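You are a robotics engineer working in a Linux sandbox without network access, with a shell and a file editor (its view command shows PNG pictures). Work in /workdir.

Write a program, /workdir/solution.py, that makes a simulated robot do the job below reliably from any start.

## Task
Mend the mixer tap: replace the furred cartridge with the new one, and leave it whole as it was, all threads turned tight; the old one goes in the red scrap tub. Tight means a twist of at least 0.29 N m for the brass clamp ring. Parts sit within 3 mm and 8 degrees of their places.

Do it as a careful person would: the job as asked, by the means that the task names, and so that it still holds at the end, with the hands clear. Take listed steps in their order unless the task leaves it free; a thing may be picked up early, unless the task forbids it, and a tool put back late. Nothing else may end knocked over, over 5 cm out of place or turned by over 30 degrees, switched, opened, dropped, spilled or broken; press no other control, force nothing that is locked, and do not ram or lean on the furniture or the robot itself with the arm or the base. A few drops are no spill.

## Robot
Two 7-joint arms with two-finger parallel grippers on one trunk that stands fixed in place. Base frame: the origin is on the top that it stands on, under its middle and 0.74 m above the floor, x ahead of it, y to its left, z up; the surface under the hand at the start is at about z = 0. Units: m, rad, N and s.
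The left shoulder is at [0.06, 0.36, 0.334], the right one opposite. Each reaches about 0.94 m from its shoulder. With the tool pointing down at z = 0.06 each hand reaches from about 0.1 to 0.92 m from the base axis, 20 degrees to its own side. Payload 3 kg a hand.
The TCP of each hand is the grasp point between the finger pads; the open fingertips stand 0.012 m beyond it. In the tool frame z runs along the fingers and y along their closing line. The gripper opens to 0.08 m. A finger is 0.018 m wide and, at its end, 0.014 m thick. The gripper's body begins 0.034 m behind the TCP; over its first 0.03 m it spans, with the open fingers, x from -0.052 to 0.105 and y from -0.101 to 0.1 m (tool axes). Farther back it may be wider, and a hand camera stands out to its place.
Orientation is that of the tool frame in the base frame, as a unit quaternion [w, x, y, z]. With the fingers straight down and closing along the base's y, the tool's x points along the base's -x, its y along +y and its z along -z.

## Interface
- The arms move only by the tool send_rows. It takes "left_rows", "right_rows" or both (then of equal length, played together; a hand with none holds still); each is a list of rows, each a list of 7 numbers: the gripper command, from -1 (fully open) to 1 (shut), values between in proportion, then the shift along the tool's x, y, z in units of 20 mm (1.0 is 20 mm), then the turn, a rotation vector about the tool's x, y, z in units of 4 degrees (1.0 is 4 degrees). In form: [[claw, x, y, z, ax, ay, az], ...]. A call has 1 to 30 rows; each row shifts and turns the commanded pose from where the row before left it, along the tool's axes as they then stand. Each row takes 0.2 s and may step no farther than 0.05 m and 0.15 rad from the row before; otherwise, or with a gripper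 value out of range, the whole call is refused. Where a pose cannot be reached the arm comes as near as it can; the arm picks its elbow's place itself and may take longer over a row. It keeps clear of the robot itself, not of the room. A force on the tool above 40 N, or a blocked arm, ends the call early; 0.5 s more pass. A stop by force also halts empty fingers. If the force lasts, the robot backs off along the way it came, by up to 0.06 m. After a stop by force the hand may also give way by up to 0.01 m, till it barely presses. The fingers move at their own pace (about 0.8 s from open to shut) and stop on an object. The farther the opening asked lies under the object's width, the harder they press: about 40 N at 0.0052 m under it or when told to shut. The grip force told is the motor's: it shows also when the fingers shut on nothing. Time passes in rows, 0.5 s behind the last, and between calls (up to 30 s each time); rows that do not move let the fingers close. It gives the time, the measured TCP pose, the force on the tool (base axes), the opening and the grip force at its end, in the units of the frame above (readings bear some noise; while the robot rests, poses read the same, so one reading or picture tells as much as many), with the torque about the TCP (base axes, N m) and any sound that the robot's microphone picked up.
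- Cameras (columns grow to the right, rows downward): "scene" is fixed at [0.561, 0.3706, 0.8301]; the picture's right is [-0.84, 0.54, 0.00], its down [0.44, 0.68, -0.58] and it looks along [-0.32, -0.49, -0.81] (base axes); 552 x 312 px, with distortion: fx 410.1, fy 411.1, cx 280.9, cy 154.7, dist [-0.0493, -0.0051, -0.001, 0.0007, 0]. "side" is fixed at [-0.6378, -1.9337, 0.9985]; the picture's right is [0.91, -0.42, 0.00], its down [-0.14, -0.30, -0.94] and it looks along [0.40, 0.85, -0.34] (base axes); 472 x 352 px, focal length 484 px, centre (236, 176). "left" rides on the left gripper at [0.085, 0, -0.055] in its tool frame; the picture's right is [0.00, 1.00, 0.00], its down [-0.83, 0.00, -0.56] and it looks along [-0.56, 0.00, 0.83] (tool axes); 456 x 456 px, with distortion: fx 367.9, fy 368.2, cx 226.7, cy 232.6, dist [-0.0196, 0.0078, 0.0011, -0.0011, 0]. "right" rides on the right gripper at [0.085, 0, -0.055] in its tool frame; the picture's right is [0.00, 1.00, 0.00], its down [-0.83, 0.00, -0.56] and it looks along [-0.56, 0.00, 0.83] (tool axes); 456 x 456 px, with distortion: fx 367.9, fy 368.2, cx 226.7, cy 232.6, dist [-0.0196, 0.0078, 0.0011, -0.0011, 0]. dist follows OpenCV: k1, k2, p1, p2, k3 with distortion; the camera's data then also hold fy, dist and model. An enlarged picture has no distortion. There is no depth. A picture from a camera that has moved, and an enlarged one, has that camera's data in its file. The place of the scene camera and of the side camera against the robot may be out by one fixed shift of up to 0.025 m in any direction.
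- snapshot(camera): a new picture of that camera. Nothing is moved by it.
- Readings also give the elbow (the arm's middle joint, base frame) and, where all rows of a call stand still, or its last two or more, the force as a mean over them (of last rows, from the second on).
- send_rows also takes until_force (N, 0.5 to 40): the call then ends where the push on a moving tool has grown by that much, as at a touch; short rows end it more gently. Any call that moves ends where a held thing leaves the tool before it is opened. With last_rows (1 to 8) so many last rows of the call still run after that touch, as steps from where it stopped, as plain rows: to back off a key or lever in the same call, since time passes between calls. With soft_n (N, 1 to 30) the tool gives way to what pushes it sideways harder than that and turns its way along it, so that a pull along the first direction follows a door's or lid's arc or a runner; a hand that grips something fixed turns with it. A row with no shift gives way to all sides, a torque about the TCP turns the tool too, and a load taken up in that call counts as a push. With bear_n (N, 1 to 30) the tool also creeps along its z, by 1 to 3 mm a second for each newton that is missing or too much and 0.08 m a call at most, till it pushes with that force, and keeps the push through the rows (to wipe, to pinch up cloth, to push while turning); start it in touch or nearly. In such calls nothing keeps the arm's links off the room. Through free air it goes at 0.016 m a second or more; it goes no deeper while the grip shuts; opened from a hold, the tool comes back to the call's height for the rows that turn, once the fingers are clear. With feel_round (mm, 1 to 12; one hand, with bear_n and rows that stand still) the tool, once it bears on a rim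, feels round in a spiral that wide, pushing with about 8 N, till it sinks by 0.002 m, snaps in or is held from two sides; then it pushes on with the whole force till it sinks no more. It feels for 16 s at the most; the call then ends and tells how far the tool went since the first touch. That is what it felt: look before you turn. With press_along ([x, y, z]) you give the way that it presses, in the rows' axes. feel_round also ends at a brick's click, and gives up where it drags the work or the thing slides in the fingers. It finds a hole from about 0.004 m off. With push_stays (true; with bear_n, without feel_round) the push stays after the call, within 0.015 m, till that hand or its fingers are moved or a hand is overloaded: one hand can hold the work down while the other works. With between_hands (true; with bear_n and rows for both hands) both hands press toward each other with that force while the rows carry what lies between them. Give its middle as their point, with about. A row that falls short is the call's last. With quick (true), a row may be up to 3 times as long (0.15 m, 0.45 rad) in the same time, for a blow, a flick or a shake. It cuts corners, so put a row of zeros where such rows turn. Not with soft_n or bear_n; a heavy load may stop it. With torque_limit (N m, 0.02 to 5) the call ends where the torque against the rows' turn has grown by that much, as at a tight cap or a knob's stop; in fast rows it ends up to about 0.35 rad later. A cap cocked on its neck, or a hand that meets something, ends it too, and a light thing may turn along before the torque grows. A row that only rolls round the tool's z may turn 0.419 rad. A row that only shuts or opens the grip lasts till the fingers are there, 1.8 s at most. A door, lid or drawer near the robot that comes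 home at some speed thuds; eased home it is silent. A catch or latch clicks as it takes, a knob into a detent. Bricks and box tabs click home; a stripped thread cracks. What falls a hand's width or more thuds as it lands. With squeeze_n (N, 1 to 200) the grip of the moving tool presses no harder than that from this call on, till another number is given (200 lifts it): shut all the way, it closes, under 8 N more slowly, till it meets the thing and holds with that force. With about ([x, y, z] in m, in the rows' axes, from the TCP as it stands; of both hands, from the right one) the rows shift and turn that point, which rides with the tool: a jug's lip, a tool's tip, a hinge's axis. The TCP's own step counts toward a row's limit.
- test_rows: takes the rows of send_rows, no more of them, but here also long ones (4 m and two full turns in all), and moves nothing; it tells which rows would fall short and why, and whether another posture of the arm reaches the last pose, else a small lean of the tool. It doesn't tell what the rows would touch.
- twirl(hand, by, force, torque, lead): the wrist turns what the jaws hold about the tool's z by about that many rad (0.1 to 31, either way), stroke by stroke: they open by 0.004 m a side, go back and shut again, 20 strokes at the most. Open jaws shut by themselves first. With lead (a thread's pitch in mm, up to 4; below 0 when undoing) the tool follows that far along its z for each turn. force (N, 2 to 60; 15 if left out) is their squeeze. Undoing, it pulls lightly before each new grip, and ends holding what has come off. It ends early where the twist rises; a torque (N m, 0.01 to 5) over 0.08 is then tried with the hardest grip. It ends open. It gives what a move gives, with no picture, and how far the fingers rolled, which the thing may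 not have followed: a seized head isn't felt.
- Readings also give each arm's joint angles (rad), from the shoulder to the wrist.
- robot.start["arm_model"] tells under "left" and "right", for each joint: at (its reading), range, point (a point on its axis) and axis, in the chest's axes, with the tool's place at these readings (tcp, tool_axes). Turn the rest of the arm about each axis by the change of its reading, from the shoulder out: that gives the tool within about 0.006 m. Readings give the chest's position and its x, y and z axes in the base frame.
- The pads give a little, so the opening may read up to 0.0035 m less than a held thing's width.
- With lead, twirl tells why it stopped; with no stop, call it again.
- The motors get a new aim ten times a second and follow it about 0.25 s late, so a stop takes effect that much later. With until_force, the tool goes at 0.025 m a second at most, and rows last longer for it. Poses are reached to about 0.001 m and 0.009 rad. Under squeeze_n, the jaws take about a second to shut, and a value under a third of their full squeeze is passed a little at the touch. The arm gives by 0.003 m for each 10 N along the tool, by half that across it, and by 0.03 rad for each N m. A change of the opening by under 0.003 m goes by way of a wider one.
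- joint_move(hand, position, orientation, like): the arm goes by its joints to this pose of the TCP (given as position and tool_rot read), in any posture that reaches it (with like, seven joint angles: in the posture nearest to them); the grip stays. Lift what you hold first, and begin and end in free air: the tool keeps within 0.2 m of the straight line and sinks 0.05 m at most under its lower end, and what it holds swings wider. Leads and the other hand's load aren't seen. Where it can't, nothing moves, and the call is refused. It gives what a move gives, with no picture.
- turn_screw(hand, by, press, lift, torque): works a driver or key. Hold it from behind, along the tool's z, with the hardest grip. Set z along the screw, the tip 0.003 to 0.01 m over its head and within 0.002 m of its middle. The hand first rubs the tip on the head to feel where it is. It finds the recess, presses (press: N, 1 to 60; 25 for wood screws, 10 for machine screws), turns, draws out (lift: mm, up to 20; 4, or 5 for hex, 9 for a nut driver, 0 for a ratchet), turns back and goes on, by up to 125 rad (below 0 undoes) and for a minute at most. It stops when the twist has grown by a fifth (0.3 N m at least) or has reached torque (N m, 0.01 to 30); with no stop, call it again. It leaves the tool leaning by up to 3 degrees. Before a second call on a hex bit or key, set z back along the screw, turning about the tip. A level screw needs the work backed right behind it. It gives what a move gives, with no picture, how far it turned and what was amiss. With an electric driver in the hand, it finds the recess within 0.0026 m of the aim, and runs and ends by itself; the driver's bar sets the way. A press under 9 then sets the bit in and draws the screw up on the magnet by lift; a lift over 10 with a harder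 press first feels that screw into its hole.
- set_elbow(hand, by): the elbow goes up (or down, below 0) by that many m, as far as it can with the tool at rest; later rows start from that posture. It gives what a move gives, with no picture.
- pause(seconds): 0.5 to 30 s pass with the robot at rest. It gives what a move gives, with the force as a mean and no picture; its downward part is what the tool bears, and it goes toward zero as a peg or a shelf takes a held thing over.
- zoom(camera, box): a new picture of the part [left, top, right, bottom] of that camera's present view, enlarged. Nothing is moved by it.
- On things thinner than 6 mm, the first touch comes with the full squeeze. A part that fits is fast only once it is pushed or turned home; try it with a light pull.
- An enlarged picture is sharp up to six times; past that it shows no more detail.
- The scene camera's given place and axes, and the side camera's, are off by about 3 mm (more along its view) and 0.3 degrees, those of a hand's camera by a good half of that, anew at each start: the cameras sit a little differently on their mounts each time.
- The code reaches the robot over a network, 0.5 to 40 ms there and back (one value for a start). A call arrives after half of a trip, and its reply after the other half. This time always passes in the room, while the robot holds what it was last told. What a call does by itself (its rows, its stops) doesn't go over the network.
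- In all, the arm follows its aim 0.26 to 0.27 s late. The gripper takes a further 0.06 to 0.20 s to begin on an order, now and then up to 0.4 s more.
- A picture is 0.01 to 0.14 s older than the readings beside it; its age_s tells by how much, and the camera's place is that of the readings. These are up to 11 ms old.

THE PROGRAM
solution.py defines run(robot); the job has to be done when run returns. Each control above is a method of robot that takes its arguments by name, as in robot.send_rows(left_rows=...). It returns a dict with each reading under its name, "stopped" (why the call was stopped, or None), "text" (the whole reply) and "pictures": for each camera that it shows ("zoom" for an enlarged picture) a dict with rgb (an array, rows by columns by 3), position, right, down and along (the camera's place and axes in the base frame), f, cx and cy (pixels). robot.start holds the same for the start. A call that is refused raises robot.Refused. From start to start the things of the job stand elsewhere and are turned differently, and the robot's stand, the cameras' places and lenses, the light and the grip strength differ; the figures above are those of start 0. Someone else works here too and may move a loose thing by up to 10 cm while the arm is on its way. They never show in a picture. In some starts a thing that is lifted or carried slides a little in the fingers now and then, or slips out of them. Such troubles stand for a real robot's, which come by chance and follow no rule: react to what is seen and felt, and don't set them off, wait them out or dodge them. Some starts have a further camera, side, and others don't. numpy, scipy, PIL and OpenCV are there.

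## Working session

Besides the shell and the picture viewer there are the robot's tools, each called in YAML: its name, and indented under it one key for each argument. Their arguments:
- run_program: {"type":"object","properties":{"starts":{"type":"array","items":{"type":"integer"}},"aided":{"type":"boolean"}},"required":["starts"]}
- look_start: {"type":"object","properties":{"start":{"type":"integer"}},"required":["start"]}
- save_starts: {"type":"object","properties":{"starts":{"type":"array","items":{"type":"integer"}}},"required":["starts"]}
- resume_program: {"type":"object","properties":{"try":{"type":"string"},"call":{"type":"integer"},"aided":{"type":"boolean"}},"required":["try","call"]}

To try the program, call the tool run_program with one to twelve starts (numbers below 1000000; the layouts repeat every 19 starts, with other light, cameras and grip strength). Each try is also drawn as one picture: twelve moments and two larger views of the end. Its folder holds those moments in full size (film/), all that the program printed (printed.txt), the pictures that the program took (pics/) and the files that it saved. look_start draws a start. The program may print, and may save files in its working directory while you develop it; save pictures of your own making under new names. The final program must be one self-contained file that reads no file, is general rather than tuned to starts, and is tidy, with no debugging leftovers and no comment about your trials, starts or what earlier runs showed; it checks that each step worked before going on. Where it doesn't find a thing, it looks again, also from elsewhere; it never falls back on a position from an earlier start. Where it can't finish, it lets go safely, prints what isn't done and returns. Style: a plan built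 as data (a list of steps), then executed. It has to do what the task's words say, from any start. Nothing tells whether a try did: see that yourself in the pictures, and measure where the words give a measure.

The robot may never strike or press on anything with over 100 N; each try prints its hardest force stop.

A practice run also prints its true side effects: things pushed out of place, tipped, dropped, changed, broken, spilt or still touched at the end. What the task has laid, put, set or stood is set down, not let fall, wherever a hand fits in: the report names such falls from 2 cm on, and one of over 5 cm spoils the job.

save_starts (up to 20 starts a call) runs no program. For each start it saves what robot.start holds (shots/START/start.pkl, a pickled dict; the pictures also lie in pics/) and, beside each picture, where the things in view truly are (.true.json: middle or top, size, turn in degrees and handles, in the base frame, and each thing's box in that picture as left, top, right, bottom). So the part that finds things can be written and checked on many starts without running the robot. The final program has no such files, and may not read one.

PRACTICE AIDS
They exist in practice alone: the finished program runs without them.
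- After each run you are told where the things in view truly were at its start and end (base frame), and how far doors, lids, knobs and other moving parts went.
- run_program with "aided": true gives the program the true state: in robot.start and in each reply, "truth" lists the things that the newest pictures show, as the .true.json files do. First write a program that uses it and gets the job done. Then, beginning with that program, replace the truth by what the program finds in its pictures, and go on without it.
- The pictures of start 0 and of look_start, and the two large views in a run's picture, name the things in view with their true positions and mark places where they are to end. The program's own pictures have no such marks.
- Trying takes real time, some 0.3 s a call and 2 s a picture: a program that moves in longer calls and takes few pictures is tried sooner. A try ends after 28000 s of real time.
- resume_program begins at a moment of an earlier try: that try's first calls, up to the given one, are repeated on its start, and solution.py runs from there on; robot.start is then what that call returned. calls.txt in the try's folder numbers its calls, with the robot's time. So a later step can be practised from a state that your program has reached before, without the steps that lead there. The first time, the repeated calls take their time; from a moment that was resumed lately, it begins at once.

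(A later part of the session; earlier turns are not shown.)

run_program:
  starts: [31,37]
  aided: true

```text
start 31: the program ran to its end; ended at 319 s after 301 calls; force stops 0; side effects: none; picture: runs/031_start31/film.png
truly, at the start (base frame, m): new cartridge middle [0.22, -0.116, 0.036], turned -130.0 degrees; chrome dome middle [0.34, 0.0, 0.12], turned -90.0 degrees; mixer lever middle [0.306, 0.0, 0.155], turned -90.0 degrees; red scrap tub top [0.055, -0.16, 0.004], turned 96.0 degrees; leaflet middle [0.589, 0.084, 0.133], turned -104.0 degrees
truly, at the end (base frame, m): new cartridge middle [0.22, -0.116, 0.036], turned -130.0 degrees; red stop ring middle [0.442, 0.26, 0.005], turned -62.0 degrees; brass clamp ring middle [0.462, 0.341, 0.008], turned 8.0 degrees; chrome dome middle [0.38, -0.18, 0.017], turned -107.0 degrees; mixer lever middle [0.395, 0.163, 0.017], turned -132.0 degrees; furred cartridge middle [0.217, -0.016, 0.017], turned -179.0 degrees; red scrap tub top [0.055, -0.16, 0.004], turned 96.0 degrees; red scrap tub middle [0.055, -0.16, 0.02], turned -84.0 degrees
  the furred cartridge has left the fingers
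  no way to the furred cartridge
  no way to the furred cartridge
  no way to the furred cartridge
  no way to the furred cartridge
  no way to the furred cartridge
Not done: put the furred cartridge in the scrap tub; look at the new cartridge; fit the new cartridge; set the brass clamp ring on its thread; tighten the brass clamp ring; fit the red stop ring; fit the chrome dome; fit the lever; take the hand away

start 37: the program ran to its end; ended at 623 s after 595 calls; force stops 0; side effects: none; picture: runs/031_start37/film.png
truly, at the start (base frame, m): new cartridge middle [0.33, -0.284, 0.036], turned -158.0 degrees; chrome dome middle [0.34, 0.0, 0.12], turned -90.0 degrees; mixer lever middle [0.306, 0.0, 0.155], turned -90.0 degrees; red scrap tub top [0.055, -0.16, 0.004], turned 96.0 degrees; leaflet middle [0.567, 0.051, 0.133], turned -74.0 degrees
truly, at the end (base frame, m): new cartridge middle [0.33, -0.284, 0.036], turned -158.0 degrees; red stop ring middle [0.319, 0.139, 0.005], turned -88.0 degrees; brass clamp ring middle [0.3, -0.179, 0.008], turned -76.0 degrees; chrome dome middle [0.4, -0.16, 0.017], turned -105.0 degrees; mixer lever middle [0.229, -0.096, 0.017], turned -154.0 degrees; furred cartridge middle [0.198, 0.084, 0.016], turned -144.0 degrees; red scrap tub top [0.055, -0.16, 0.004], turned 96.0 degrees; red scrap tub middle [0.055, -0.16, 0.02], turned -84.0 degrees; leaflet middle [0.567, 0.051, 0.133], turned -74.0 degrees
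  SLIP MADE furred cartridge
  the furred cartridge has left the fingers
  no way to the tub
  no way to the tub
  no way to the tub
  no way to the tub
  no way to the tub
Not done: put the furred cartridge in the scrap tub; look at the new cartridge; fit the new cartridge; set the brass clamp ring on its thread; tighten the brass clamp ring; fit the red stop ring; fit the chrome dome; fit the lever; take the hand away
```

```bash
cd /workdir; ls; wc -l src/*; python3 dev/sm.py 031
```

```text
__pycache__
dev
mk.sh
pics
runs
shots
solution.py
src
src_022
src_029
start0
   25 src/00_head.py
  214 src/10_arm.py
   92 src/20_view.py
  136 src/30_tap.py
  399 src/40_parts.py
  128 src/50_room.py
  246 src/60_hand.py
  572 src/70_job.py
   45 src/90_plan.py
 1857 total
== 031_start31
   SLID [62 78s] measure_in_hand chrome dome shift [-1.3  0.   0.9] seen 0.74 true [ 0.4 -0.5 -0. ] 0.3 tilt 0
   [187 252s]     STOP stopped in row 10 (left hand): the held thing left the tool; the commanded pose is now the measured one HEARD thud q[-0.   0.
   [188 253s] ##   the furred cartridge has left the fingers
   [214 269s] ##   no way to the furred cartridge
   [235 281s] ##   no way to the furred cartridge
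   [256 293s] ##   no way to the furred cartridge
   [277 304s] ##   no way to the furred cartridge
   [298 316s] ##   no way to the furred cartridge
   [301 319s] ## Not done: put the furred cartridge in the scrap tub; look at the new cartridge; fit the new cartridge; set the brass clamp ring on its thread; tighten the b
   sounds  pop@35 pop@55 thud q[-0.@187 | gf ['31.1']
   times 0 3 31 59 86 113 225 319 | tests failed 52
== 031_start37
   [185 251s] MOVED mixer lever [0.222, -0.091, 0.017] -> [0.229, -0.096, 0.017] -154.0 tilt 0
   [186 252s] ##   SLIP MADE furred cartridge
   [187 253s] ##   the furred cartridge has left the fingers
   [427 415s] ##   no way to the tub
   [474 475s] ##   no way to the tub
   [512 526s] ##   no way to the tub
   [551 571s] ##   no way to the tub
   [590 615s] ##   no way to the tub
   [595 623s] ## Not done: put the furred cartridge in the scrap tub; look at the new cartridge; fit the new cartridge; set the brass clamp ring on its thread; tighten the b
   sounds  pop@36 pop@55 thud q[ 0.8@185 | gf ['40.1']
   times 0 3 31 61 87 114 227 623 | tests failed 206
```

```bash
cd /workdir; cat src/00_head.py src/10_arm.py src/20_view.py
```

```text
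"""Replaces the cartridge of a mixer tap with one arm, guided by that hand's camera and by touch.

A pose is the array [x, y, z, yaw, pitch, roll] (m and degrees; all angles zero: fingers straight down,
the camera on the side of the base's -x). Yaw is never wrapped, so that the wrist turns the right way round.
"""
import re
from contextlib import suppress
from dataclasses import dataclass
from functools import cached_property, partial
from itertools import chain, islice, permutations, product

import cv2
import numpy as np
from scipy import ndimage
from scipy.optimize import least_squares
from scipy.spatial.transform import Rotation


class Trouble(Exception):
    """A step did not work out, but may be tried again."""


class NoWay(Trouble):
    """None of the poses asked for is both clear and in reach."""


# ---------------------------------------------------------------- geometry

DOWN = np.diag([-1.0, 1.0, -1.0])
UP = np.array([0.0, 0.0, 1.0])
CAMERA_AT = np.array([0.085, 0.0, -0.056])


def pose_at(xy, z, yaw, pitch=0.0, roll=0.0):
    return np.array([xy[0], xy[1], z, yaw, pitch, roll], float)


def changed(pose, **new):
    pose = np.array(pose, float)
    for name, value in new.items():
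        pose[("x", "y", "z", "yaw", "pitch", "roll").index(name)] = value
    return pose


def axes(pose):
    return Rotation.from_euler("ZYX", pose[3:], degrees=True).as_matrix() @ DOWN


def heading(degrees):
    return np.array([np.cos(np.radians(degrees)), np.sin(np.radians(degrees))])


def bearing(vector):
    return float(np.degrees(np.arctan2(vector[1], vector[0])))


def wrap(degrees, near=0.0, period=360.0):
    return near + (degrees - near + period / 2) % period - period / 2


def turn_z(degrees):
    return Rotation.from_euler("z", degrees, degrees=True).as_matrix()


def norm(vector):
    return float(np.linalg.norm(vector))


def subdivide(path, step, turn):
    """The poses along a path, no more than step (m) and turn (degrees) apart."""
    poses = [path[0]]
    for a, b in zip(path, path[1:]):
        count = int(np.ceil(max(norm(b[:3] - a[:3]) / step, norm(b[3:] - a[3:]) / turn) - 1e-9))
        poses += [a + (b - a) * (i + 1) / count for i in range(count)]
    return poses


# ---------------------------------------------------------------- the arm

class Arm:
    """One arm: its readings, its moves and its kinematics."""

    def __init__(self, robot, side):
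        self.robot, self.side = robot, side
        self.outward = 1.0 if side == "left" else -1.0
        self.reply = robot.start
        self.claw = -1.0
        self.snapped = False
        model, chest = robot.start["arm_model"][side], np.array(robot.start["chest position"])
        self.zero = np.array(model["at"])
        self.low, self.high = np.array(model["range"]).T
        self.points = np.array(model["point"]) + chest
        self.lines = np.array(model["axis"]) / np.linalg.norm(model["axis"], axis=1, keepdims=True)
        self.tip = np.array(model["tcp"]) + chest
        self.tip_axes = Rotation.from_matrix(np.array(model["tool_axes"]).T).as_matrix()
        self.shoulder = self.points[0]
        self.aim = np.zeros(6)
        self.aim = self.pose

    def read(self, name):
        return self.reply[f"{self.side}_{name}"]

    @property
    def pose(self):
        w, x, y, z = self.read("tool_rot")
        angles = (Rotation.from_quat([x, y, z, w]) * Rotation.from_matrix(DOWN)).as_euler("ZYX", degrees=True)
        angles[0] = wrap(angles[0], self.aim[3])
        return np.r_[self.read("position"), angles]

    @property
    def gap(self):
        return self.read("finger_gap")

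    @property
    def force(self):
        return np.array(self.reply.get(f"{self.side}_mean force", self.read("ft_force")))

    @property
    def stopped(self):
        return self.reply["stopped"] or ""

    def note(self, reply):
        """Keeps a reply, and whether the last that was heard of a catch was its taking or its letting go."""
        self.reply = reply
        for sound in re.findall("snap|pop", str(reply.get("heard"))):
            self.snapped = sound == "snap"

    def rows(self, poses):
        rows = []
        for a, b in zip(poses, poses[1:]):
            shift = axes(a).T @ (b[:3] - a[:3]) / 0.02
            turn = Rotation.from_matrix(axes(a).T @ axes(b)).as_rotvec(degrees=True) / 4
            rows.append([float(v) for v in (self.claw, *shift, *turn)])
        return rows

    def send(self, rows, **options):
        self.note(self.robot.send_rows(**{f"{self.side}_rows": rows}, **options))

    def move(self, *path, step=0.035, turn=7.5, **options):
        """Goes along the path. Tells whether it came to its end."""
        poses = subdivide([self.aim, *path], step, turn)
        for first in range(0, len(poses) - 1, 30):
            stretch = poses[first:first + 31]
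            self.send(self.rows(stretch), **options)
            self.aim = stretch[-1]
            miss = self.pose - self.aim
            if self.stopped or "out of reach" in self.reply["text"] or norm(miss[:3]) > 0.012 or norm(miss[3:]) > 5:
                self.aim = self.pose
                return False
            if "soft_n" in options or "bear_n" in options:
                self.aim = self.pose
        return True

    def settle(self, goal, within=0.0008):
        """Goes to a pose nearby, and corrects it by its reading."""
        self.move(goal, step=0.01)
        for _ in range(4):
            miss = goal - self.pose
            if norm(miss[:2]) < within and abs(miss[2]) < 0.001 and norm(miss[3:]) < 0.8:
                break
            self.aim = goal - 0.8 * miss
            self.move(goal)
        self.aim = goal.copy()

    def hold_still(self, rows=2, **options):
        self.send([[self.claw, 0, 0, 0, 0, 0, 0]] * rows, **options)

    def fingers(self, gap, squeeze=200):
        self.claw = float(np.clip(1 - gap / 0.04, -1, 1))
        self.send([[self.claw, 0, 0, 0, 0, 0, 0]], squeeze_n=squeeze)

    def rehearse(self, path):
        """Tries a path without moving. Gives the last pose that is in reach and the robot's objection, if any."""
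        fineness = 1.0
        while len(poses := subdivide([self.aim, *path], 0.08 * fineness, 5 * fineness)) > 31:
            fineness *= 1.25
        if len(poses) < 2:
            return self.aim, ""
        text = self.robot.test_rows(**{f"{self.side}_rows": self.rows(poses)})["text"]
        short = re.search(r"fall short: row (\d+)", text)
        return (poses[int(short.group(1)) - 1], text) if short else (poses[-1], "")

    def forward(self, joints):
        """The TCP, the tool's axes, and a point and a direction of each joint's axis."""
        turn, shift, points, lines = np.eye(3), np.zeros(3), [], []
        steps = Rotation.from_rotvec(self.lines * (joints - self.zero)[:, None]).as_matrix()
        for point, line, step in zip(self.points, self.lines, steps):
            points.append(turn @ point + shift)
            lines.append(turn @ line)
            shift = shift + turn @ (point - step @ point)
            turn = turn @ step
        return turn @ self.tip + shift, turn @ self.tip_axes, np.array(points), np.array(lines)

    def posture(self, pose, swing):
        """Joint angles for a pose, with the elbow swung outward by about that many degrees; None if there are none."""
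        reach = bearing(pose[:2] - self.shoulder[:2])
        guess = np.radians([-self.outward * reach - 80, swing, 95, 130, 0, 60, self.outward * (pose[3] - reach)])
        wanted = axes(pose)

        def miss(joints):
            tip, tool, points, _ = self.forward(joints)
            line = (points[4] - points[0]) / norm(points[4] - points[0])
            beside = np.cross(UP, line) * self.outward
            elbow = points[3] - points[0]
            swung = np.arctan2(elbow @ beside, elbow @ np.cross(line, beside) * self.outward)
            return np.r_[tip - pose[:3], 0.3 * Rotation.from_matrix(wanted @ tool.T).as_rotvec(),
                         0.003 * (swung - np.radians(swing))]

        low, high = self.low + 0.03, self.high - 0.03
        fit = least_squares(miss, np.clip(guess, low + 0.01, high - 0.01), bounds=(low, high), max_nfev=60)
        return fit.x if norm(fit.fun[:6]) < 0.002 else None

    def jump(self, pose, joints):
        """Goes by the joints to a pose, in the posture nearest to the given one. Tells whether it did."""
        x, y, z, w = Rotation.from_matrix(axes(pose)).as_quat()
        try:
            self.note(self.robot.joint_move(hand=self.side, position=[float(v) for v in pose[:3]],
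                                            orientation=[float(v) for v in (w, x, y, z)],
                                            like=[float(v) for v in joints]))
        except self.robot.Refused:
            return False
        self.aim = pose.copy()
        if self.stopped:
            self.aim = self.pose
        return not self.stopped

    def park(self, azimuth=63.0):
        """Turns the whole arm away to its own side, with the upper arm upright."""
        joints = np.radians([-azimuth, -3, 0, 123, 0, 60, 0])
        tip = self.forward(joints)[0]
        return self.jump(pose_at(tip, max(tip[2], 0.34), azimuth * self.outward), joints)

    def natural_yaw(self, xy):
        return bearing(np.asarray(xy)[:2] - self.shoulder[:2])

    def yaw_near(self, yaw, xy):
        """The same yaw, written as the turn that the wrist can make at that place."""
        return wrap(yaw, self.natural_yaw(xy) - 80 * self.outward)

# ---------------------------------------------------------------- pictures

class View:
    """A picture with its camera's geometry. The mount is the camera's small shift (m) and turn (rad) on the hand."""

    def __init__(self, picture, mount=np.zeros(6)):
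        self.picture = picture
        self.rgb = np.asarray(picture["rgb"], np.float32)
        self.focal = np.array([picture["f"], picture.get("fy") or picture["f"]])
        self.middle = np.array([picture["cx"], picture["cy"]]) - 0.5
        self.lens = np.zeros(5) if picture.get("dist") is None else np.array(picture["dist"], float)
        self.size = np.array(self.rgb.shape[1::-1])
        self.remount(mount)

    def remount(self, mount):
        given = np.column_stack([self.picture[name] for name in ("right", "down", "along")])
        self.eye = np.array(self.picture["position"]) + given @ mount[:3]
        self.axes = given @ Rotation.from_rotvec(mount[3:]).as_matrix()

    def project(self, points):
        local = (np.asarray(points) - self.eye) @ self.axes
        x, y = np.moveaxis(np.clip(local[..., :2] / np.maximum(local[..., 2:], 1e-3), -2, 2), -1, 0)
        k1, k2, p1, p2, k3 = self.lens
        r2 = x * x + y * y
        swell = 1 + r2 * (k1 + r2 * (k2 + r2 * k3))
        bent = np.stack([x * swell + 2 * p1 * x * y + p2 * (r2 + 2 * x * x),
                         y * swell + 2 * p2 * x * y + p1 * (r2 + 2 * y * y)], axis=-1)
        return self.middle + self.focal * bent

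    def on_level(self, pixels, z):
        """The points at height z that are seen at these pixels."""
        flat = (np.reshape(pixels, (-1, 1, 2)) - self.middle) / self.focal
        flat = cv2.undistortPoints(flat, np.eye(3), self.lens).reshape(-1, 2)
        rays = np.c_[flat, np.ones(len(flat))] @ self.axes.T
        return self.eye + rays * ((z - self.eye[2]) / np.minimum(rays[:, 2], -1e-3))[:, None]

    def shows(self, points, border=2):
        pixels = self.project(points)
        return np.all((pixels >= border) & (pixels <= self.size - 1 - border), axis=-1)

    def colours(self, points, image=None):
        return sample(self.rgb if image is None else image, self.project(points))

    def box_round(self, point, radius):
        """The square of the picture that holds a ball, for an enlargement."""
        half = np.clip(self.focal[0] * radius / max((point - self.eye) @ self.axes[:, 2], 0.02), 38, min(self.size) / 2)
        centre = np.clip(self.project(point), half, self.size - half)
        return [int(round(v)) for v in (*(centre - half), *(centre + half))]


def sample(image, pixels, border=cv2.BORDER_REPLICATE):
    """The image's values at fractional pixels, for an array of pixels of any shape."""
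    flat = np.asarray(pixels, np.float32).reshape(-1, 2)
    padded = np.resize(flat, (-(-len(flat) // 512), 512, 2))
    values = cv2.remap(image, padded, None, cv2.INTER_LINEAR, borderMode=border)
    return values.reshape(-1, *image.shape[2:])[:len(flat)].reshape(*np.shape(pixels)[:-1], *image.shape[2:])


def patch(centre, half, step):
    """A level square of points round a centre."""
    offsets = np.arange(-round(half / step), round(half / step) + 1) * step
    return np.asarray(centre) + np.stack(np.broadcast_arrays(offsets[:, None], offsets[None, :], 0.0), axis=-1)


def log_rgb(rgb):
    return np.moveaxis(np.log(np.maximum(rgb, 0) + 8), -1, 0)


def brightness(rgb):
    return log_rgb(rgb).mean(axis=0)


def redness(rgb):
    red, green, blue = log_rgb(rgb)
    return red - np.maximum(green, blue)


def blueness(rgb):
    red, green, blue = log_rgb(rgb)
    return blue - (red + green) / 2


def yellowness(rgb):
    red, green, blue = log_rgb(rgb)
    return np.minimum(red, green) - blue


def tint(rgb):
    red, green, blue = log_rgb(rgb)
    return np.stack([red - green, blue - green], axis=-1)
```

```bash
cd /workdir; cat src/30_tap.py src/40_parts.py
```

```text
# ---------------------------------------------------------------- finding the tap and the tub

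SCREWS = np.array([[x, y, 0.017] for x in (-0.044, 0.044) for y in (-0.064, 0.064)])
DOTS = np.array([[-0.004, -0.005, 0.1653], [-0.004, 0.005, 0.1653]])
PLATE = np.array([0.12, 0.16, 0.014])
TUB = np.array([0.13, 0.1, 0.04])
TUB_FLOOR = 0.004


def placed(points, spot):
    """Points of a thing in the base frame, for the thing's spot [x, y, z, yaw]."""
    return np.asarray(points) @ turn_z(spot[3]).T + spot[:3]


def blob(image, radius):
    """How much each place stands out from its surroundings, for a blob of that radius (pixels)."""
    image = image.astype(np.float32)
    return cv2.GaussianBlur(image, (0, 0), 0.55 * radius) - cv2.GaussianBlur(image, (0, 0), 1.6 * radius)


def peaks(score, least, spacing, count):
    found = np.argwhere((score == ndimage.maximum_filter(score, spacing)) & (score > least))
    return found[np.argsort(-score[tuple(found.T)])[:count]]


def find_plates(view):
    """The likely spots of the tap's dark plate with its bright screws, up to a half turn, as (score, spot)."""
    step = 0.0015
    grid = patch(view.on_level(view.middle, SCREWS[0, 2])[0], 0.5, step)
    light = brightness(view.colours(grid)).astype(np.float32)
    usual = np.median(light[view.shows(grid)])
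    darkness = usual - cv2.medianBlur(np.uint8(light * 40), 15) / 40
    heads = grid[tuple(peaks(blob(light, 0.004 / step) * (darkness > 0.2) * view.shows(grid), 0.1, 7, 60).T)]
    plate = np.array([[x, y, PLATE[2]] for x in np.linspace(-0.052, 0.052, 9) for y in np.linspace(-0.072, 0.072, 11)])
    rim = np.array([[x, y, 0.0] for x in (-0.04, 0, 0.04) for y in (-0.095, 0.095)])
    found = []
    for first, second in permutations(heads, 2):
        for a, b in ((0, 1), (0, 2), (1, 3), (0, 3), (1, 2)):
            if abs(norm(second - first) - norm(SCREWS[b] - SCREWS[a])) < 0.004:
                yaw = bearing(second - first) - bearing(SCREWS[b] - SCREWS[a])
                spot = np.r_[(first + second) / 2 - turn_z(yaw) @ (SCREWS[a] + SCREWS[b]) / 2, yaw]
                misses = np.linalg.norm(placed(SCREWS, spot)[:, None] - heads, axis=-1).min(axis=1)
                inside = view.colours(placed(plate, spot))
                shade = np.percentile(brightness(inside), 30)
                plain = (abs(brightness(inside) - shade) < 0.17) & (np.linalg.norm(tint(inside), axis=-1) < 0.22)
                edged = np.mean(brightness(view.colours(placed(rim, spot))) > shade + 0.25)
                score = np.sum(misses < 0.004) + 4 * plain.mean() * (shade < usual - 0.25) + 2 * edged
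                found.append((score, spot))
    distinct = []
    for score, spot in sorted(found, key=lambda entry: -entry[0]):
        if score > 5 and all(norm(spot[:2] - other[:2]) > 0.01 for _, other in distinct):
            distinct.append((score, spot))
    return distinct[:4]


def centroid(grid, weights):
    return np.tensordot(weights, grid, 2) / weights.sum()


def find_screw(view, near, reach):
    """The middle of the dark recess in a bright screw head, or None."""
    step = 0.0002
    grid = patch(near, reach + 0.005, step)
    light = brightness(view.colours(grid)).astype(np.float32)
    radius = np.linalg.norm(patch((0, 0, 0), 0.006, step), axis=-1)
    model = np.select([radius < 0.002, radius < 0.005], [0.0, 1.0], 0.3).astype(np.float32)
    match = cv2.matchTemplate(light, model, cv2.TM_CCOEFF_NORMED)
    middle = grid[tuple(np.array(np.unravel_index(match.argmax(), match.shape)) + len(model) // 2)]
    if match.max() < 0.55 or not view.shows(middle, 14):
        return None
    radius = np.linalg.norm(grid - middle, axis=-1)
    level = (light[radius < 0.001].mean() + np.percentile(light[(radius > 0.003) & (radius < 0.004)], 25)) / 2
    weights = np.clip((level - light) / 0.2 + 0.5, 0, 1) * (radius < 0.003)
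    return centroid(grid, weights) if weights.sum() > 20 else None


def find_dots(view, near, reach):
    """The red and the blue dot on a lever's hub, or None."""
    step = max(0.0002, reach / 200)
    grid = patch(near, reach + 0.008, step)
    rgb = view.colours(grid)
    marks = (redness(rgb), blueness(rgb))
    scores = [blob(mark, 0.0026 / step) * view.shows(grid, 6) for mark in marks]
    reds, blues = (map(tuple, peaks(score, 0.07, int(0.004 / step), 8)) for score in scores)
    pairs = [(scores[0][red] * scores[1][blue], red, blue) for red, blue in product(reds, blues)
             if abs(norm(grid[red] - grid[blue]) - norm(DOTS[1] - DOTS[0])) < 0.0016]
    if not pairs:
        return None
    dots = []
    for mark, index in zip(marks, max(pairs)[1:]):
        radius = np.linalg.norm(grid - grid[index], axis=-1)
        inner, outer = np.median(mark[radius < 0.0015]), np.median(mark[(radius > 0.0036) & (radius < 0.005)])
        if inner - outer < 0.12:
            return None
        dots.append(centroid(grid, np.clip((mark - outer) / (inner - outer) * 5 - 1.5, 0, 1) * (radius < 0.004)))
    return np.array(dots)


def tap_marks(view, tap):
    """The screws and dots that a view shows of a roughly known tap, as (point on the tap, pixel)."""
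    found = [(screw, find_screw(view, placed(screw, tap), 0.008)) for screw in SCREWS]
    dots = find_dots(view, placed(DOTS.mean(axis=0), tap), 0.016)
    found += [] if dots is None else list(zip(DOTS, dots))
    return [(point, view.project(seen)) for point, seen in found if seen is not None]


def adjust_tap(views, tap):
    """The tap's spot and the camera's mount that best explain the marks in views from several sides."""
    marks = [(view, point, pixel) for view in views for point, pixel in tap_marks(view, tap)]
    if len(marks) < 8:
        raise Trouble("too few of the tap's screws and dots are in sight")

    def misses(state):
        for view in views:
            view.remount(state[4:])
        seen = [(view.project(placed(point, state[:4])) - pixel) / (0.001 * view.focal) for view, point, pixel in marks]
        return np.r_[np.ravel(seen), 2 * state[2] / 0.001, 2 * state[4:] / (0.0015, 0.0015, 0.002, 0.003, 0.003, 0.003)]

    fit = least_squares(misses, np.r_[tap, np.zeros(6)], loss="soft_l1", f_scale=2.0, x_scale="jac")
    if np.median(abs(fit.fun)) > 1.5:
        raise Trouble("the views of the tap disagree")
    return fit.x[:4], fit.x[4:]


def find_tub(view):
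    """The spot of the red tub (its yaw is that of the long side), or None."""
    red = ndimage.binary_opening(redness(cv2.GaussianBlur(view.rgb, (0, 0), 1.0)) > 0.25, iterations=2)
    labels, count = ndimage.label(red)
    for label in range(1, count + 1):
        corners = view.on_level(np.argwhere(labels == label)[:, ::-1], 0.8 * TUB[2])
        middle, sides, angle = cv2.minAreaRect(np.float32(corners[:, :2] * 1000))
        if np.all(abs(np.sort(sides)[::-1] / 1000 - TUB[:2]) < 0.018):
            return np.array([middle[0] / 1000, middle[1] / 1000, 0.0, angle + 90 * (sides[1] > sides[0])])
    return None



# ---------------------------------------------------------------- the parts

class Shape:
    """A turned body and the edges that show on it. All is given in mm, with the middle of the foot as the origin.

    The section is a closed list of (radius, height), the circles are (radius, height, x, y), the lines pairs of points,
    and the flanks, whose outline shows from the side, pairs of (radius, height).
    """

    def __init__(self, section, circles=(), lines=(), flanks=()):
        self.section = np.zeros((400, 160), np.uint8)
        cv2.fillPoly(self.section, [np.int32(np.round(4 * np.array(section) + (0, 20)))], 1)
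        self.flanks = flanks
        self.fixed = [self.line(*ends) for ends in lines]
        for radius, height, *middle in circles:
            around = np.array([[*heading(angle), 0.0] for angle in range(0, 360, 15 if middle else 5)])
            self.fixed.append((radius * around + [*(middle or (0, 0)), height], np.cross(UP, around)))

    @staticmethod
    def line(start, end):
        along = np.subtract(end, start)
        points = np.linspace(start, end, int(np.clip(norm(along), 5, 24)) + 4)[2:-2]
        return points, np.tile(along / norm(along), (len(points), 1))

    def edges(self, eye):
        """The points (m) and the tangents of the edges that an eye sees."""
        found = list(self.fixed)
        for flank, side in product(self.flanks, (1, -1)):
            angle = bearing(eye) + side * np.degrees(np.arccos(min(flank[0][0] / 1000 / norm(eye[:2]), 1.0)))
            found.append(self.line(*([*(radius * heading(angle)), height] for radius, height in flank)))
        points, tangents = map(np.concatenate, zip(*found))
        seen = self.in_sight(points / 1000, eye)
        return points[seen] / 1000, tangents[seen]

    def in_sight(self, points, eye):
        """Which points the body does not hide from an eye."""
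        rays = (eye - points) / np.linalg.norm(eye - points, axis=1, keepdims=True)
        way = 4000 * (points[:, None] + rays[:, None] * np.arange(0.0025, 0.07, 0.001)[:, None])
        rows = np.clip(way[..., 2] + 20.5, 0, 399).astype(int)
        columns = np.clip(np.hypot(way[..., 0], way[..., 1]) + 0.5, 0, 159).astype(int)
        return ~self.section[rows, columns].any(axis=1)


@dataclass(eq=False)
class Hold:
    """A place where the fingers can take a part."""
    width: float                    # between the fingers
    height: float                   # of the TCP
    ahead: float = 0.0              # how far the TCP is from the part's spot
    play: float = 90.0              # how far the fingers may be turned from square
    spare: float = 0.024            # how much wider they are opened
    turn: float = 0.0               # the hand's yaw less the spot's, when the fingers are square

    def pose(self, spot, yaw, pitch=0.0):
        z = spot[2] + max(self.height, least_height(pitch))
        return pose_at(spot[:2] + self.ahead * heading(spot[3]), z, yaw, pitch)

    def square_yaw(self, spot, near):
        return wrap(spot[3] + self.turn, near, 180) if self.play < 90 else near


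@dataclass(eq=False)
class Lie:
    """A way in which a part lies on the table. The part's spot is the point of the table under its middle.

    A hand that has the yaw of a fallen part's spot turns it toward upright by pitching.
    """
    shape: Shape
    holds: list                     # the proper one first, then those for tight places
    angles: tuple = (0, 0, 0)       # how the part is turned: about its own axis, then about x, then about y
    middle: tuple = (0.0, 0.0)      # how far along its axis the middle is, and how high over the table
    tips: tuple = ()                # the hand's pitch before and after each of the turns that stand it up
    favour: float = 0.0             # what its fit to a picture counts more than those of the other lies

    @property
    def directed(self):
        return self.holds[0].play < 90

    @cached_property
    def turn(self):
        return Rotation.from_euler("zxy", self.angles, degrees=True).as_matrix()

    @property
    def sideways(self):
        return abs(self.turn[2, 2]) < 0.5

    def frame(self, spot):
        """The part's axes and the middle of its foot."""
        turn = turn_z(spot[3]) @ self.turn
        return turn, spot[:3] + self.middle[1] * UP - self.middle[0] * turn[:, 2]

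    def points(self, points, spot):
        turn, foot = self.frame(spot)
        return np.asarray(points) @ turn.T + foot

    def hinders(self, hold, spot, yaw, pitch):
        """Whether other places of the part than the hold are in the way of a leaning hand."""
        pose = hold.pose(spot, hold.square_yaw(spot, yaw), pitch)
        edges = self.points(np.concatenate([points for points, _ in self.shape.fixed]) / 1000, spot)
        x, y, z = ((edges - pose[:3]) @ axes(pose)).T
        return np.any((z < -0.031) & (x > -0.055) | (z < 0.012) & (abs(x) < 0.009) & (abs(y) > hold.width / 2 + 0.002))


CARTRIDGE_BODY = [(0, 0), (17, 0), (17, 38), (11.5, 40), (11.5, 57), (4, 57), (4, 71), (0, 71)]
LEVER_HUB = [(0, 0), (20.3, 0), (20.3, 22), (0, 25)]
DOME_SHELL = [(25, 1), (27, 1), (27, 22), (23, 32), (14, 35), (14, 33), (22, 30), (25, 20)]
STOP_RING_BODY = [(13, 2), (17.5, 2), (17.5, 9.5), (13, 9.5)]
CLAMP_RING_BODY = [(21, 0.5), (23.5, 0.5), (23.5, 16.5), (13, 16.5), (13, 14), (21, 14)]
HUB_TOP = 0.0263
LUG = np.array([0.0195, 0.0, 0.036])
CHROME, RED, BRASS, BLUE, FUR = (0.125, -0.13), (1.1, -0.19), (0.35, -0.88), (-0.21, 0.37), (0.27, -0.42)
QUARTER_TURN, TOPPLE, STEEP_TOPPLE = (-25, 57), (0, 50), (0, 60)


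def round_holds(width, height):
    return [Hold(width, height), Hold(width, height, spare=0.01)]


def cartridge_lies():
    upright = Shape(CARTRIDGE_BODY, [(17, 1.9), (17.4, 12.5), (17.2, 38), (12, 40.3), (11.6, 57.7)])
    lying = Shape(CARTRIDGE_BODY, [(17, 0.5), (17.2, 38), (11.8, 57.5)],
                  [((-3, 0, 73), (3, 0, 73)), ((0, -3, 73), (0, 3, 73))],
                  [((17.4, 0), (17.4, 38)), ((12, 40), (12, 57)), ((5.4, 58), (5.4, 72))])
    holds = [Hold(0.034, 0.018, 0.011, 30), Hold(0.034, 0.018, 0.011, 0, 0.01), Hold(0.024, 0.018, -0.018, 0, 0.01),
             Hold(0.01, 0.018, -0.038, 20, 0.014)]
    return [Lie(upright, [Hold(0.024, 0.052), Hold(0.01, 0.073)]),
            Lie(lying, holds, (0, 0, -90), (0.033, 0.017), [QUARTER_TURN])]


def lever_lies():
    upright = Shape(LEVER_HUB, [(20.7, 1.7), (20.8, 23.2), (2.8, 26.3, -4, 5), (2.8, 26.3, -4, -5)],
                    [((22, y, 25.5), (84, y, 32)) for y in (-9.3, 9.3)])
    socket = [(5, 5, 0), (-5, 5, 0), (-5, -5, 0), (5, -5, 0), (5, 5, 0)]
    inverted = Shape(LEVER_HUB, [(21, 0)], [((22, y, 15), (87, y, 28)) for y in (-9.3, 9.3)] + list(zip(socket, socket[1:])))
    lies = [Lie(upright, [Hold(0.042, 0.0145, play=35), Hold(0.019, 0.024, 0.05, 0, 0.012)]),
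            Lie(inverted, [Hold(0.042, 0.0285, 0.0, 0, 0.034), Hold(0.042, 0.0285, spare=0.014)],
                (90, -4.2, 180), (0.0, 0.026), [QUARTER_TURN, TOPPLE])]
    for side in (1, -1):
        edges = [((22, -9 * side, low), (87, -9 * side, high)) for low, high in ((15, 28), (25.5, 32))]
        lying = Shape(LEVER_HUB, [(21, 0), (20.5, 24)], edges, [((21, 0), (21, 23))])
        lies.append(Lie(lying, [Hold(0.042, 0.024, 0.01, 0, 0.034), Hold(0.025, 0.028, 0.0, 20, 0.02, 90)],
                        (97.6 * side, 0, -90), (0.012, 0.021), [TOPPLE]))
    return lies


def dome_lies():
    upright = Shape(DOME_SHELL, [(27.6, 2.6), (27.8, 22.3), (23.6, 32.8), (13.4, 35.8)])
    inverted = Shape(DOME_SHELL, [(27.3, 0.5), (24.8, 0.5), (13.6, 34)])
    on_edge = Shape(DOME_SHELL, [(27.3, 0.5), (23.6, 32.5)], flanks=[((27.5, 1), (27.5, 22)), ((27.5, 22), (23.6, 32.5))])
    return [Lie(upright, round_holds(0.054, 0.019)),
            Lie(inverted, round_holds(0.054, 0.024), (0, 0, 180), (0.0, 0.034), [QUARTER_TURN, STEEP_TOPPLE]),
            Lie(on_edge, [Hold(0.054, 0.029, 0.005, 10)], (0, 0, -100), (0.017, 0.027), [STEEP_TOPPLE])]


def stop_ring_lies():
    upright = Shape(STOP_RING_BODY, [(17.9, 2.1), (17.9, 10.4), (12.4, 10.1), (12.5, 2.8)])
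    on_edge = Shape(STOP_RING_BODY, [(17.9, 1.2), (17.9, 10.2)], flanks=[((17.9, 1), (17.9, 10.4))])
    return [Lie(upright, round_holds(0.035, 0.0135)),
            Lie(on_edge, [Hold(0.035, 0.021, 0.0, 10), Hold(0.009, 0.028, 0.0, 30, 0.024, 90)],
                (0, 0, -90), (0.0057, 0.0178), [TOPPLE])]


def clamp_ring_lies():
    upright = Shape(CLAMP_RING_BODY, [(24, 0.5), (24.5, 17), (12.7, 17.4), (12.9, 13.9)])
    inverted = Shape(CLAMP_RING_BODY, [(24, 0.3), (20.6, 0.3), (20.6, 13.5), (12.8, 13.7)])
    on_edge = Shape(CLAMP_RING_BODY, [(24, 0.3), (24, 16.7), (20.6, 0.3), (12.8, 16.7)], flanks=[((24.2, 0), (24.2, 17))])
    return [Lie(upright, round_holds(0.047, 0.0165)),
            Lie(inverted, round_holds(0.047, 0.017), (0, 0, 180), (0.0, 0.0165), [QUARTER_TURN, TOPPLE], favour=0.12),
            Lie(on_edge, [Hold(0.047, 0.026, 0.0, 10), Hold(0.016, 0.04, 0.0, 30, 0.024, 90)],
                (0, 0, -90), (0.008, 0.024), [TOPPLE])]


@dataclass(eq=False)
class Part:
    """A part of the tap. Its spot is [x, y, z, yaw]; the yaw points along the handle or at the lug."""
    name: str
    lies: list          # the ways in which it can lie, upright first
    colour: tuple       # its tint against the table's
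    face: tuple         # the inner radius, outer radius and height of what is seen from above
    radius: float
    height: float
    seat: float         # the height of its foot in the tap
    snaps: bool = False
    threaded: bool = False
    keyed: bool = False
    handle: float = 0.0
    bore: float = 0.0   # the width of the hole in its top
    place: str = "tap"
    spot: np.ndarray = None
    misses: int = 0     # how often it has been looked for in vain

    def __post_init__(self):
        self.lie = self.upright = self.lies[0]
        self.hold = self.upright.holds[0]
        self.width, self.grip = self.hold.width, self.hold.height

    @property
    def fallen(self):
        return self.lie is not self.upright

    def outline(self, spot):
        """Points that span the part's underside."""
        rims = [[*(self.radius * heading(angle)), z] for angle in range(0, 360, 30) for z in {0.0, self.fallen * self.height}]
        handle = [[x, y, 0.01] for x in np.arange(0.03, self.handle + 0.005, 0.015) for y in (-0.01, 0.01)]
        points = self.lie.points([[0.0, 0.0, 0.0], *rims, *handle], spot)
        return np.c_[points[:, :2], np.maximum(points[:, 2], spot[2])]

    def block(self):
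        ends = self.lie.points([(0, 0, 0), (max(self.handle - 0.015, 0), 0, self.height)], self.spot)
        return Block(*ends[:, :2], self.radius, ends[:, 2].max() + self.radius * norm(self.lie.turn[:2, 2]))


def make_parts():
    cartridge = ((0.0, 0.016, 0.035), 0.02, 0.073, 0.081)
    return {
        "lever": Part("lever", lever_lies(), CHROME, (0.0, 0.018, 0.024), 0.021, 0.034, 0.139,
                      snaps=True, keyed=True, handle=0.09),
        "dome": Part("chrome dome", dome_lies(), CHROME, (0.0, 0.024, 0.03), 0.027, 0.034, 0.103, snaps=True, bore=0.028),
        "stop ring": Part("red stop ring", stop_ring_lies(), RED, (0.013, 0.017, 0.009), 0.018, 0.009, 0.121),
        "clamp ring": Part("brass clamp ring", clamp_ring_lies(), BRASS, (0.014, 0.023, 0.016), 0.024, 0.016, 0.105,
                           threaded=True),
        "old cartridge": Part("furred cartridge", cartridge_lies(), FUR, *cartridge),
        "new cartridge": Part("new cartridge", cartridge_lies(), BLUE, *cartridge, keyed=True, place="table"),
    }


# ---------------------------------------------------------------- seeing the parts

def has_colour(rgb, colour, table_tint):
    """How well colours agree with a part's, from 0 to 1."""
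    seen, colour = tint(rgb) - table_tint, np.array(colour) / norm(colour) ** 2
    along, across = seen @ colour, abs(seen @ (colour[1], -colour[0]))
    return (np.clip(2.5 * along - 0.75 - 2 * across, 0, 1) * (along < 3)).astype(np.float32)


def is_table(rgb, table_tint):
    return np.linalg.norm(tint(rgb) - table_tint, axis=-1) < 0.06


def likely_places(view, part, table_tint, anyhow=False):
    """The places on the table where a view shows a ring or disc of the part's size and colour, the likeliest first.

    If the part may lie anyhow, a small patch of its colour will do.
    """
    step, (inner, outer, height) = 0.0015, part.face
    grid = patch(view.on_level(view.middle, height)[0], 1.1 * view.eye[2], step)
    rgb = view.colours(grid, cv2.GaussianBlur(view.rgb, (0, 0), 0.7))
    own, table = has_colour(rgb, part.colour, table_tint), np.float32(is_table(rgb, table_tint))
    radius = np.linalg.norm(patch((0, 0, 0), part.radius + 0.018, step), axis=-1)
    face, hole, core, outside = (zone / max(zone.sum(), 1) for zone in (
        (radius >= inner) & (radius <= outer), radius < inner - 0.004, radius < 0.011, radius > part.radius + 0.008))
    score = np.max([cv2.filter2D(own, -1, zone - outside) for zone in [face - 0.5 * hole] + anyhow * [0.8 * core]], axis=0)
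    score *= view.shows(grid, 8) * (0.6 + 0.4 * cv2.filter2D(table, -1, outside))
    return [grid[tuple(index)] * (1, 1, 0) for index in peaks(score, 0.33, 21, 8)]


def fit_edges(view, shape, frame, spans):
    """Moves a shape within the given spans until its edges lie on those of the picture.

    frame(state) gives the shape's axes and origin. Gives the state and the share of the edges that are seen.
    """
    image = np.log(cv2.GaussianBlur(view.rgb, (0, 0), 0.8) + 20)
    spans, state = np.array(spans, float), np.zeros(len(spans))
    side = min(int(round(6000 ** (1 / len(spans)))) // 2, 10)
    grid = np.array(list(product(np.linspace(-1, 1, 2 * side + 1), repeat=len(spans))))
    offsets = np.arange(-160, 161) * 0.5

    def pixels(at, points):
        turn, origin = frame(at)
        return view.project(points @ turn.T + origin)

    for share in (1.0, 0.4, 0.15, 0.06):
        turn, origin = frame(state)
        points, tangents = shape.edges((view.eye - origin) @ turn)
        shown = view.shows(points @ turn.T + origin, 4)
        if shown.sum() < 15:
            return state, 0.0
        points = points[shown]
        here = pixels(state, points)
        normals = (pixels(state, points + 1e-4 * tangents[shown]) - here)[:, ::-1] * (1, -1)
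        normals /= np.linalg.norm(normals, axis=1, keepdims=True) + 1e-12
        slopes = np.array([np.sum((pixels(state + step, points) - here) * normals, axis=1) for step in np.diag(0.01 * spans)])
        across = sample(image, here[:, None] + offsets[:, None] * normals[:, None])
        strength = np.linalg.norm(ndimage.gaussian_filter1d(across, 1.5, axis=1, order=1), axis=-1)
        edges = strength / (strength + 0.03) * (strength / (ndimage.maximum_filter1d(strength, 9, axis=1) + 1e-9)) ** 2
        shifts = 200 * share * slopes
        blur = max(1.0, 0.4 * np.sqrt(np.mean(np.sum(shifts ** 2, axis=0))) / side)
        smooth = ndimage.gaussian_filter1d(edges, blur, axis=1)
        index = np.clip(np.round(grid @ shifts).astype(int) + 160, 0, 320)
        trials = state + grid * share * spans
        scores = smooth[np.arange(len(points)), index].mean(axis=1) * (1 - 0.03 * np.mean((trials / spans) ** 2, axis=1))
        state = trials[scores.argmax()]
    found = ndimage.maximum_filter1d(edges, 7, axis=1)[np.arange(len(points)), index[scores.argmax()]]
    return state, float(np.mean(found > 0.2))


def fit_spot(view, lie, spot, shift, turn=0.0):
    """The spot near the given one where a part that lies in a given way fits a picture best."""
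    def moved(state):
        return spot + (state[0], state[1], 0.0, state[2] if turn else 0.0)

    return moved(fit_edges(view, lie.shape, lambda state: lie.frame(moved(state)), [shift, shift] + [turn] * bool(turn))[0])


def lug_yaw(view, shape, spot):
    """Where a standing cartridge's lug points: square to a side of the stem, where something pale stands out."""
    image = np.log(cv2.GaussianBlur(view.rgb, (0, 0), 0.7) + 20)
    strip = np.array([[[x, y, 0.0725] for y in np.linspace(-0.0032, 0.0032, 17)] for x in np.arange(0.0028, 0.0058, 0.0001)])

    def straightness(yaw):
        profile = view.colours(placed(strip, changed(spot, yaw=yaw)), image).mean(axis=1)
        return np.linalg.norm(profile[2:] - profile[:-2], axis=-1).max()

    def standing_out(yaw):
        if not shape.in_sight(turn_z(yaw)[None] @ LUG, view.eye - spot[:3])[0]:
            return 0.05
        lug, *sides = (view.colours(placed(patch(LUG, 0.0008, 0.0004), changed(spot, yaw=yaw + turn))).mean(axis=(0, 1))
                       for turn in (0, 24, -24))
        return min(min(blueness(side) - blueness(lug), log_rgb(lug).min() - log_rgb(side).min()) for side in sides)

    sides = np.array([straightness(yaw) for yaw in range(360)]).reshape(4, 90).sum(axis=0)
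    return float(max(ndimage.gaussian_filter1d(sides, 2, mode="wrap").argmax() + np.arange(0, 360, 90), key=standing_out))


def lever_by_dots(view, place):
    """The spot of a lever that stands near a place, as the dots on its hub tell it; None if they are not seen."""
    dots = find_dots(view, place + HUB_TOP * UP, 0.012)
    if dots is None:
        return None
    yaw = bearing(dots[1] - dots[0]) - 90
    return np.r_[dots.mean(axis=0)[:2] - DOTS[0, 0] * heading(yaw), place[2], yaw]


def measure(view, part, lie, guess):
    """The spot of a part that lies in a given way near a guessed spot; None for a lever whose dots are not seen."""
    if lie is not part.upright:
        return fit_spot(view, lie, guess, 0.004, 5 * lie.directed)
    if part.handle:
        spot = lever_by_dots(view, guess[:3])
        return None if spot is None else fit_spot(view, lie, spot, 0.002, 8)
    spot = fit_spot(view, lie, guess, 0.005)
    return changed(spot, yaw=lug_yaw(view, lie.shape, spot)) if part.keyed else spot


def grain_of(view, blur):
    """The direction of a picture's edges, as vectors at twice their angle; blur is given in pixels."""
    image = np.log(cv2.GaussianBlur(view.rgb, (0, 0), 1.0) + 20)
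    grain = np.sum((np.gradient(image, axis=1) + 1j * np.gradient(image, axis=0)) ** 2, axis=-1)
    grain /= abs(grain) + 0.0008
    return cv2.GaussianBlur(np.dstack([grain.real, grain.imag]), (0, 0), blur)


def agreement(view, grain, lie, spot, shifts=np.zeros((1, 2)), every=1):
    """How well the edges of a lie run with the grain of a picture, when moved by each of the shifts (pixels)."""
    turn, origin = lie.frame(spot)
    points, tangents = (found[::every] for found in lie.shape.edges((view.eye - origin) @ turn))
    here, onward = (view.project((points + step * tangents) @ turn.T + origin) for step in (0.0, 1e-4))
    across = np.exp(2j * np.angle((onward - here) @ (1j, -1)))
    found = sample(grain, here + shifts[..., None, :], cv2.BORDER_CONSTANT)
    return np.tensordot(found, np.c_[across.real, across.imag]) / len(points)


def recognise(view, part, place):
    """The way in which a part lies near a place, in an enlarged view: a score from 0 to 1, the lie and the spot."""
    scale = view.focal[0] / norm(view.eye - place)
    coarse, fine = grain_of(view, 0.0012 * scale), grain_of(view, 0.0004 * scale)
    places = patch(place, 0.016 + part.handle / 2, 0.0025)
    shifts = view.project(places + 0.02 * UP) - view.project(place + 0.02 * UP)
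    fits = []
    for lie in part.lies:
        yaws = part.spot[3] + np.arange(-180, 180, 4) if lie.directed else [part.spot[3]]
        scores = np.array([agreement(view, coarse, lie, np.r_[place, yaw], shifts, 3) for yaw in yaws])
        for yaw, *index in peaks(scores, 0.85 * scores.max(), 3, 4):
            if (spot := measure(view, part, lie, np.r_[places[tuple(index)], yaws[yaw]])) is not None:
                unturned = 0.015 * (heading(spot[3]) @ heading(part.spot[3]) - 1)
                fits.append((agreement(view, fine, lie, spot)[0] + lie.favour + unturned, lie, spot))
    return max(fits, key=lambda fit: fit[0], default=(0.0, None, None))


def measure_in_hand(view, part, pose, foot, twist):
    """How far a held part has slid along the tool's x and z, and the share of its edges that are seen."""
    def frame(state):
        dx, dz, turn = np.r_[state, 0.0][:3]
        return axes(pose) @ DOWN @ turn_z(twist + turn), pose[:3] + axes(pose) @ (foot + (dx, 0.0, dz))

    state, seen = fit_edges(view, part.upright.shape, frame, [0.005, 0.011] + [6] * bool(part.handle))
    return np.array([state[0], 0.0, state[1]]), seen


def measure_on_tap(view, part, seat):
    """How high over its seat a part is found on the tap's axis, and the share of its edges that are seen."""
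    def frame(rise, state):
        return turn_z(seat[3]), seat[:3] + (state[0], state[1], rise + state[2])

    fits = [(rise, *fit_edges(view, part.upright.shape, partial(frame, rise), (0.0006, 0.0006, 0.007))) for rise in (0, 0.01, 0.02, 0.03)]
    rise, state, seen = max(fits, key=lambda fit: fit[2] - 2 * fit[0])
    return rise + state[2], seen
```

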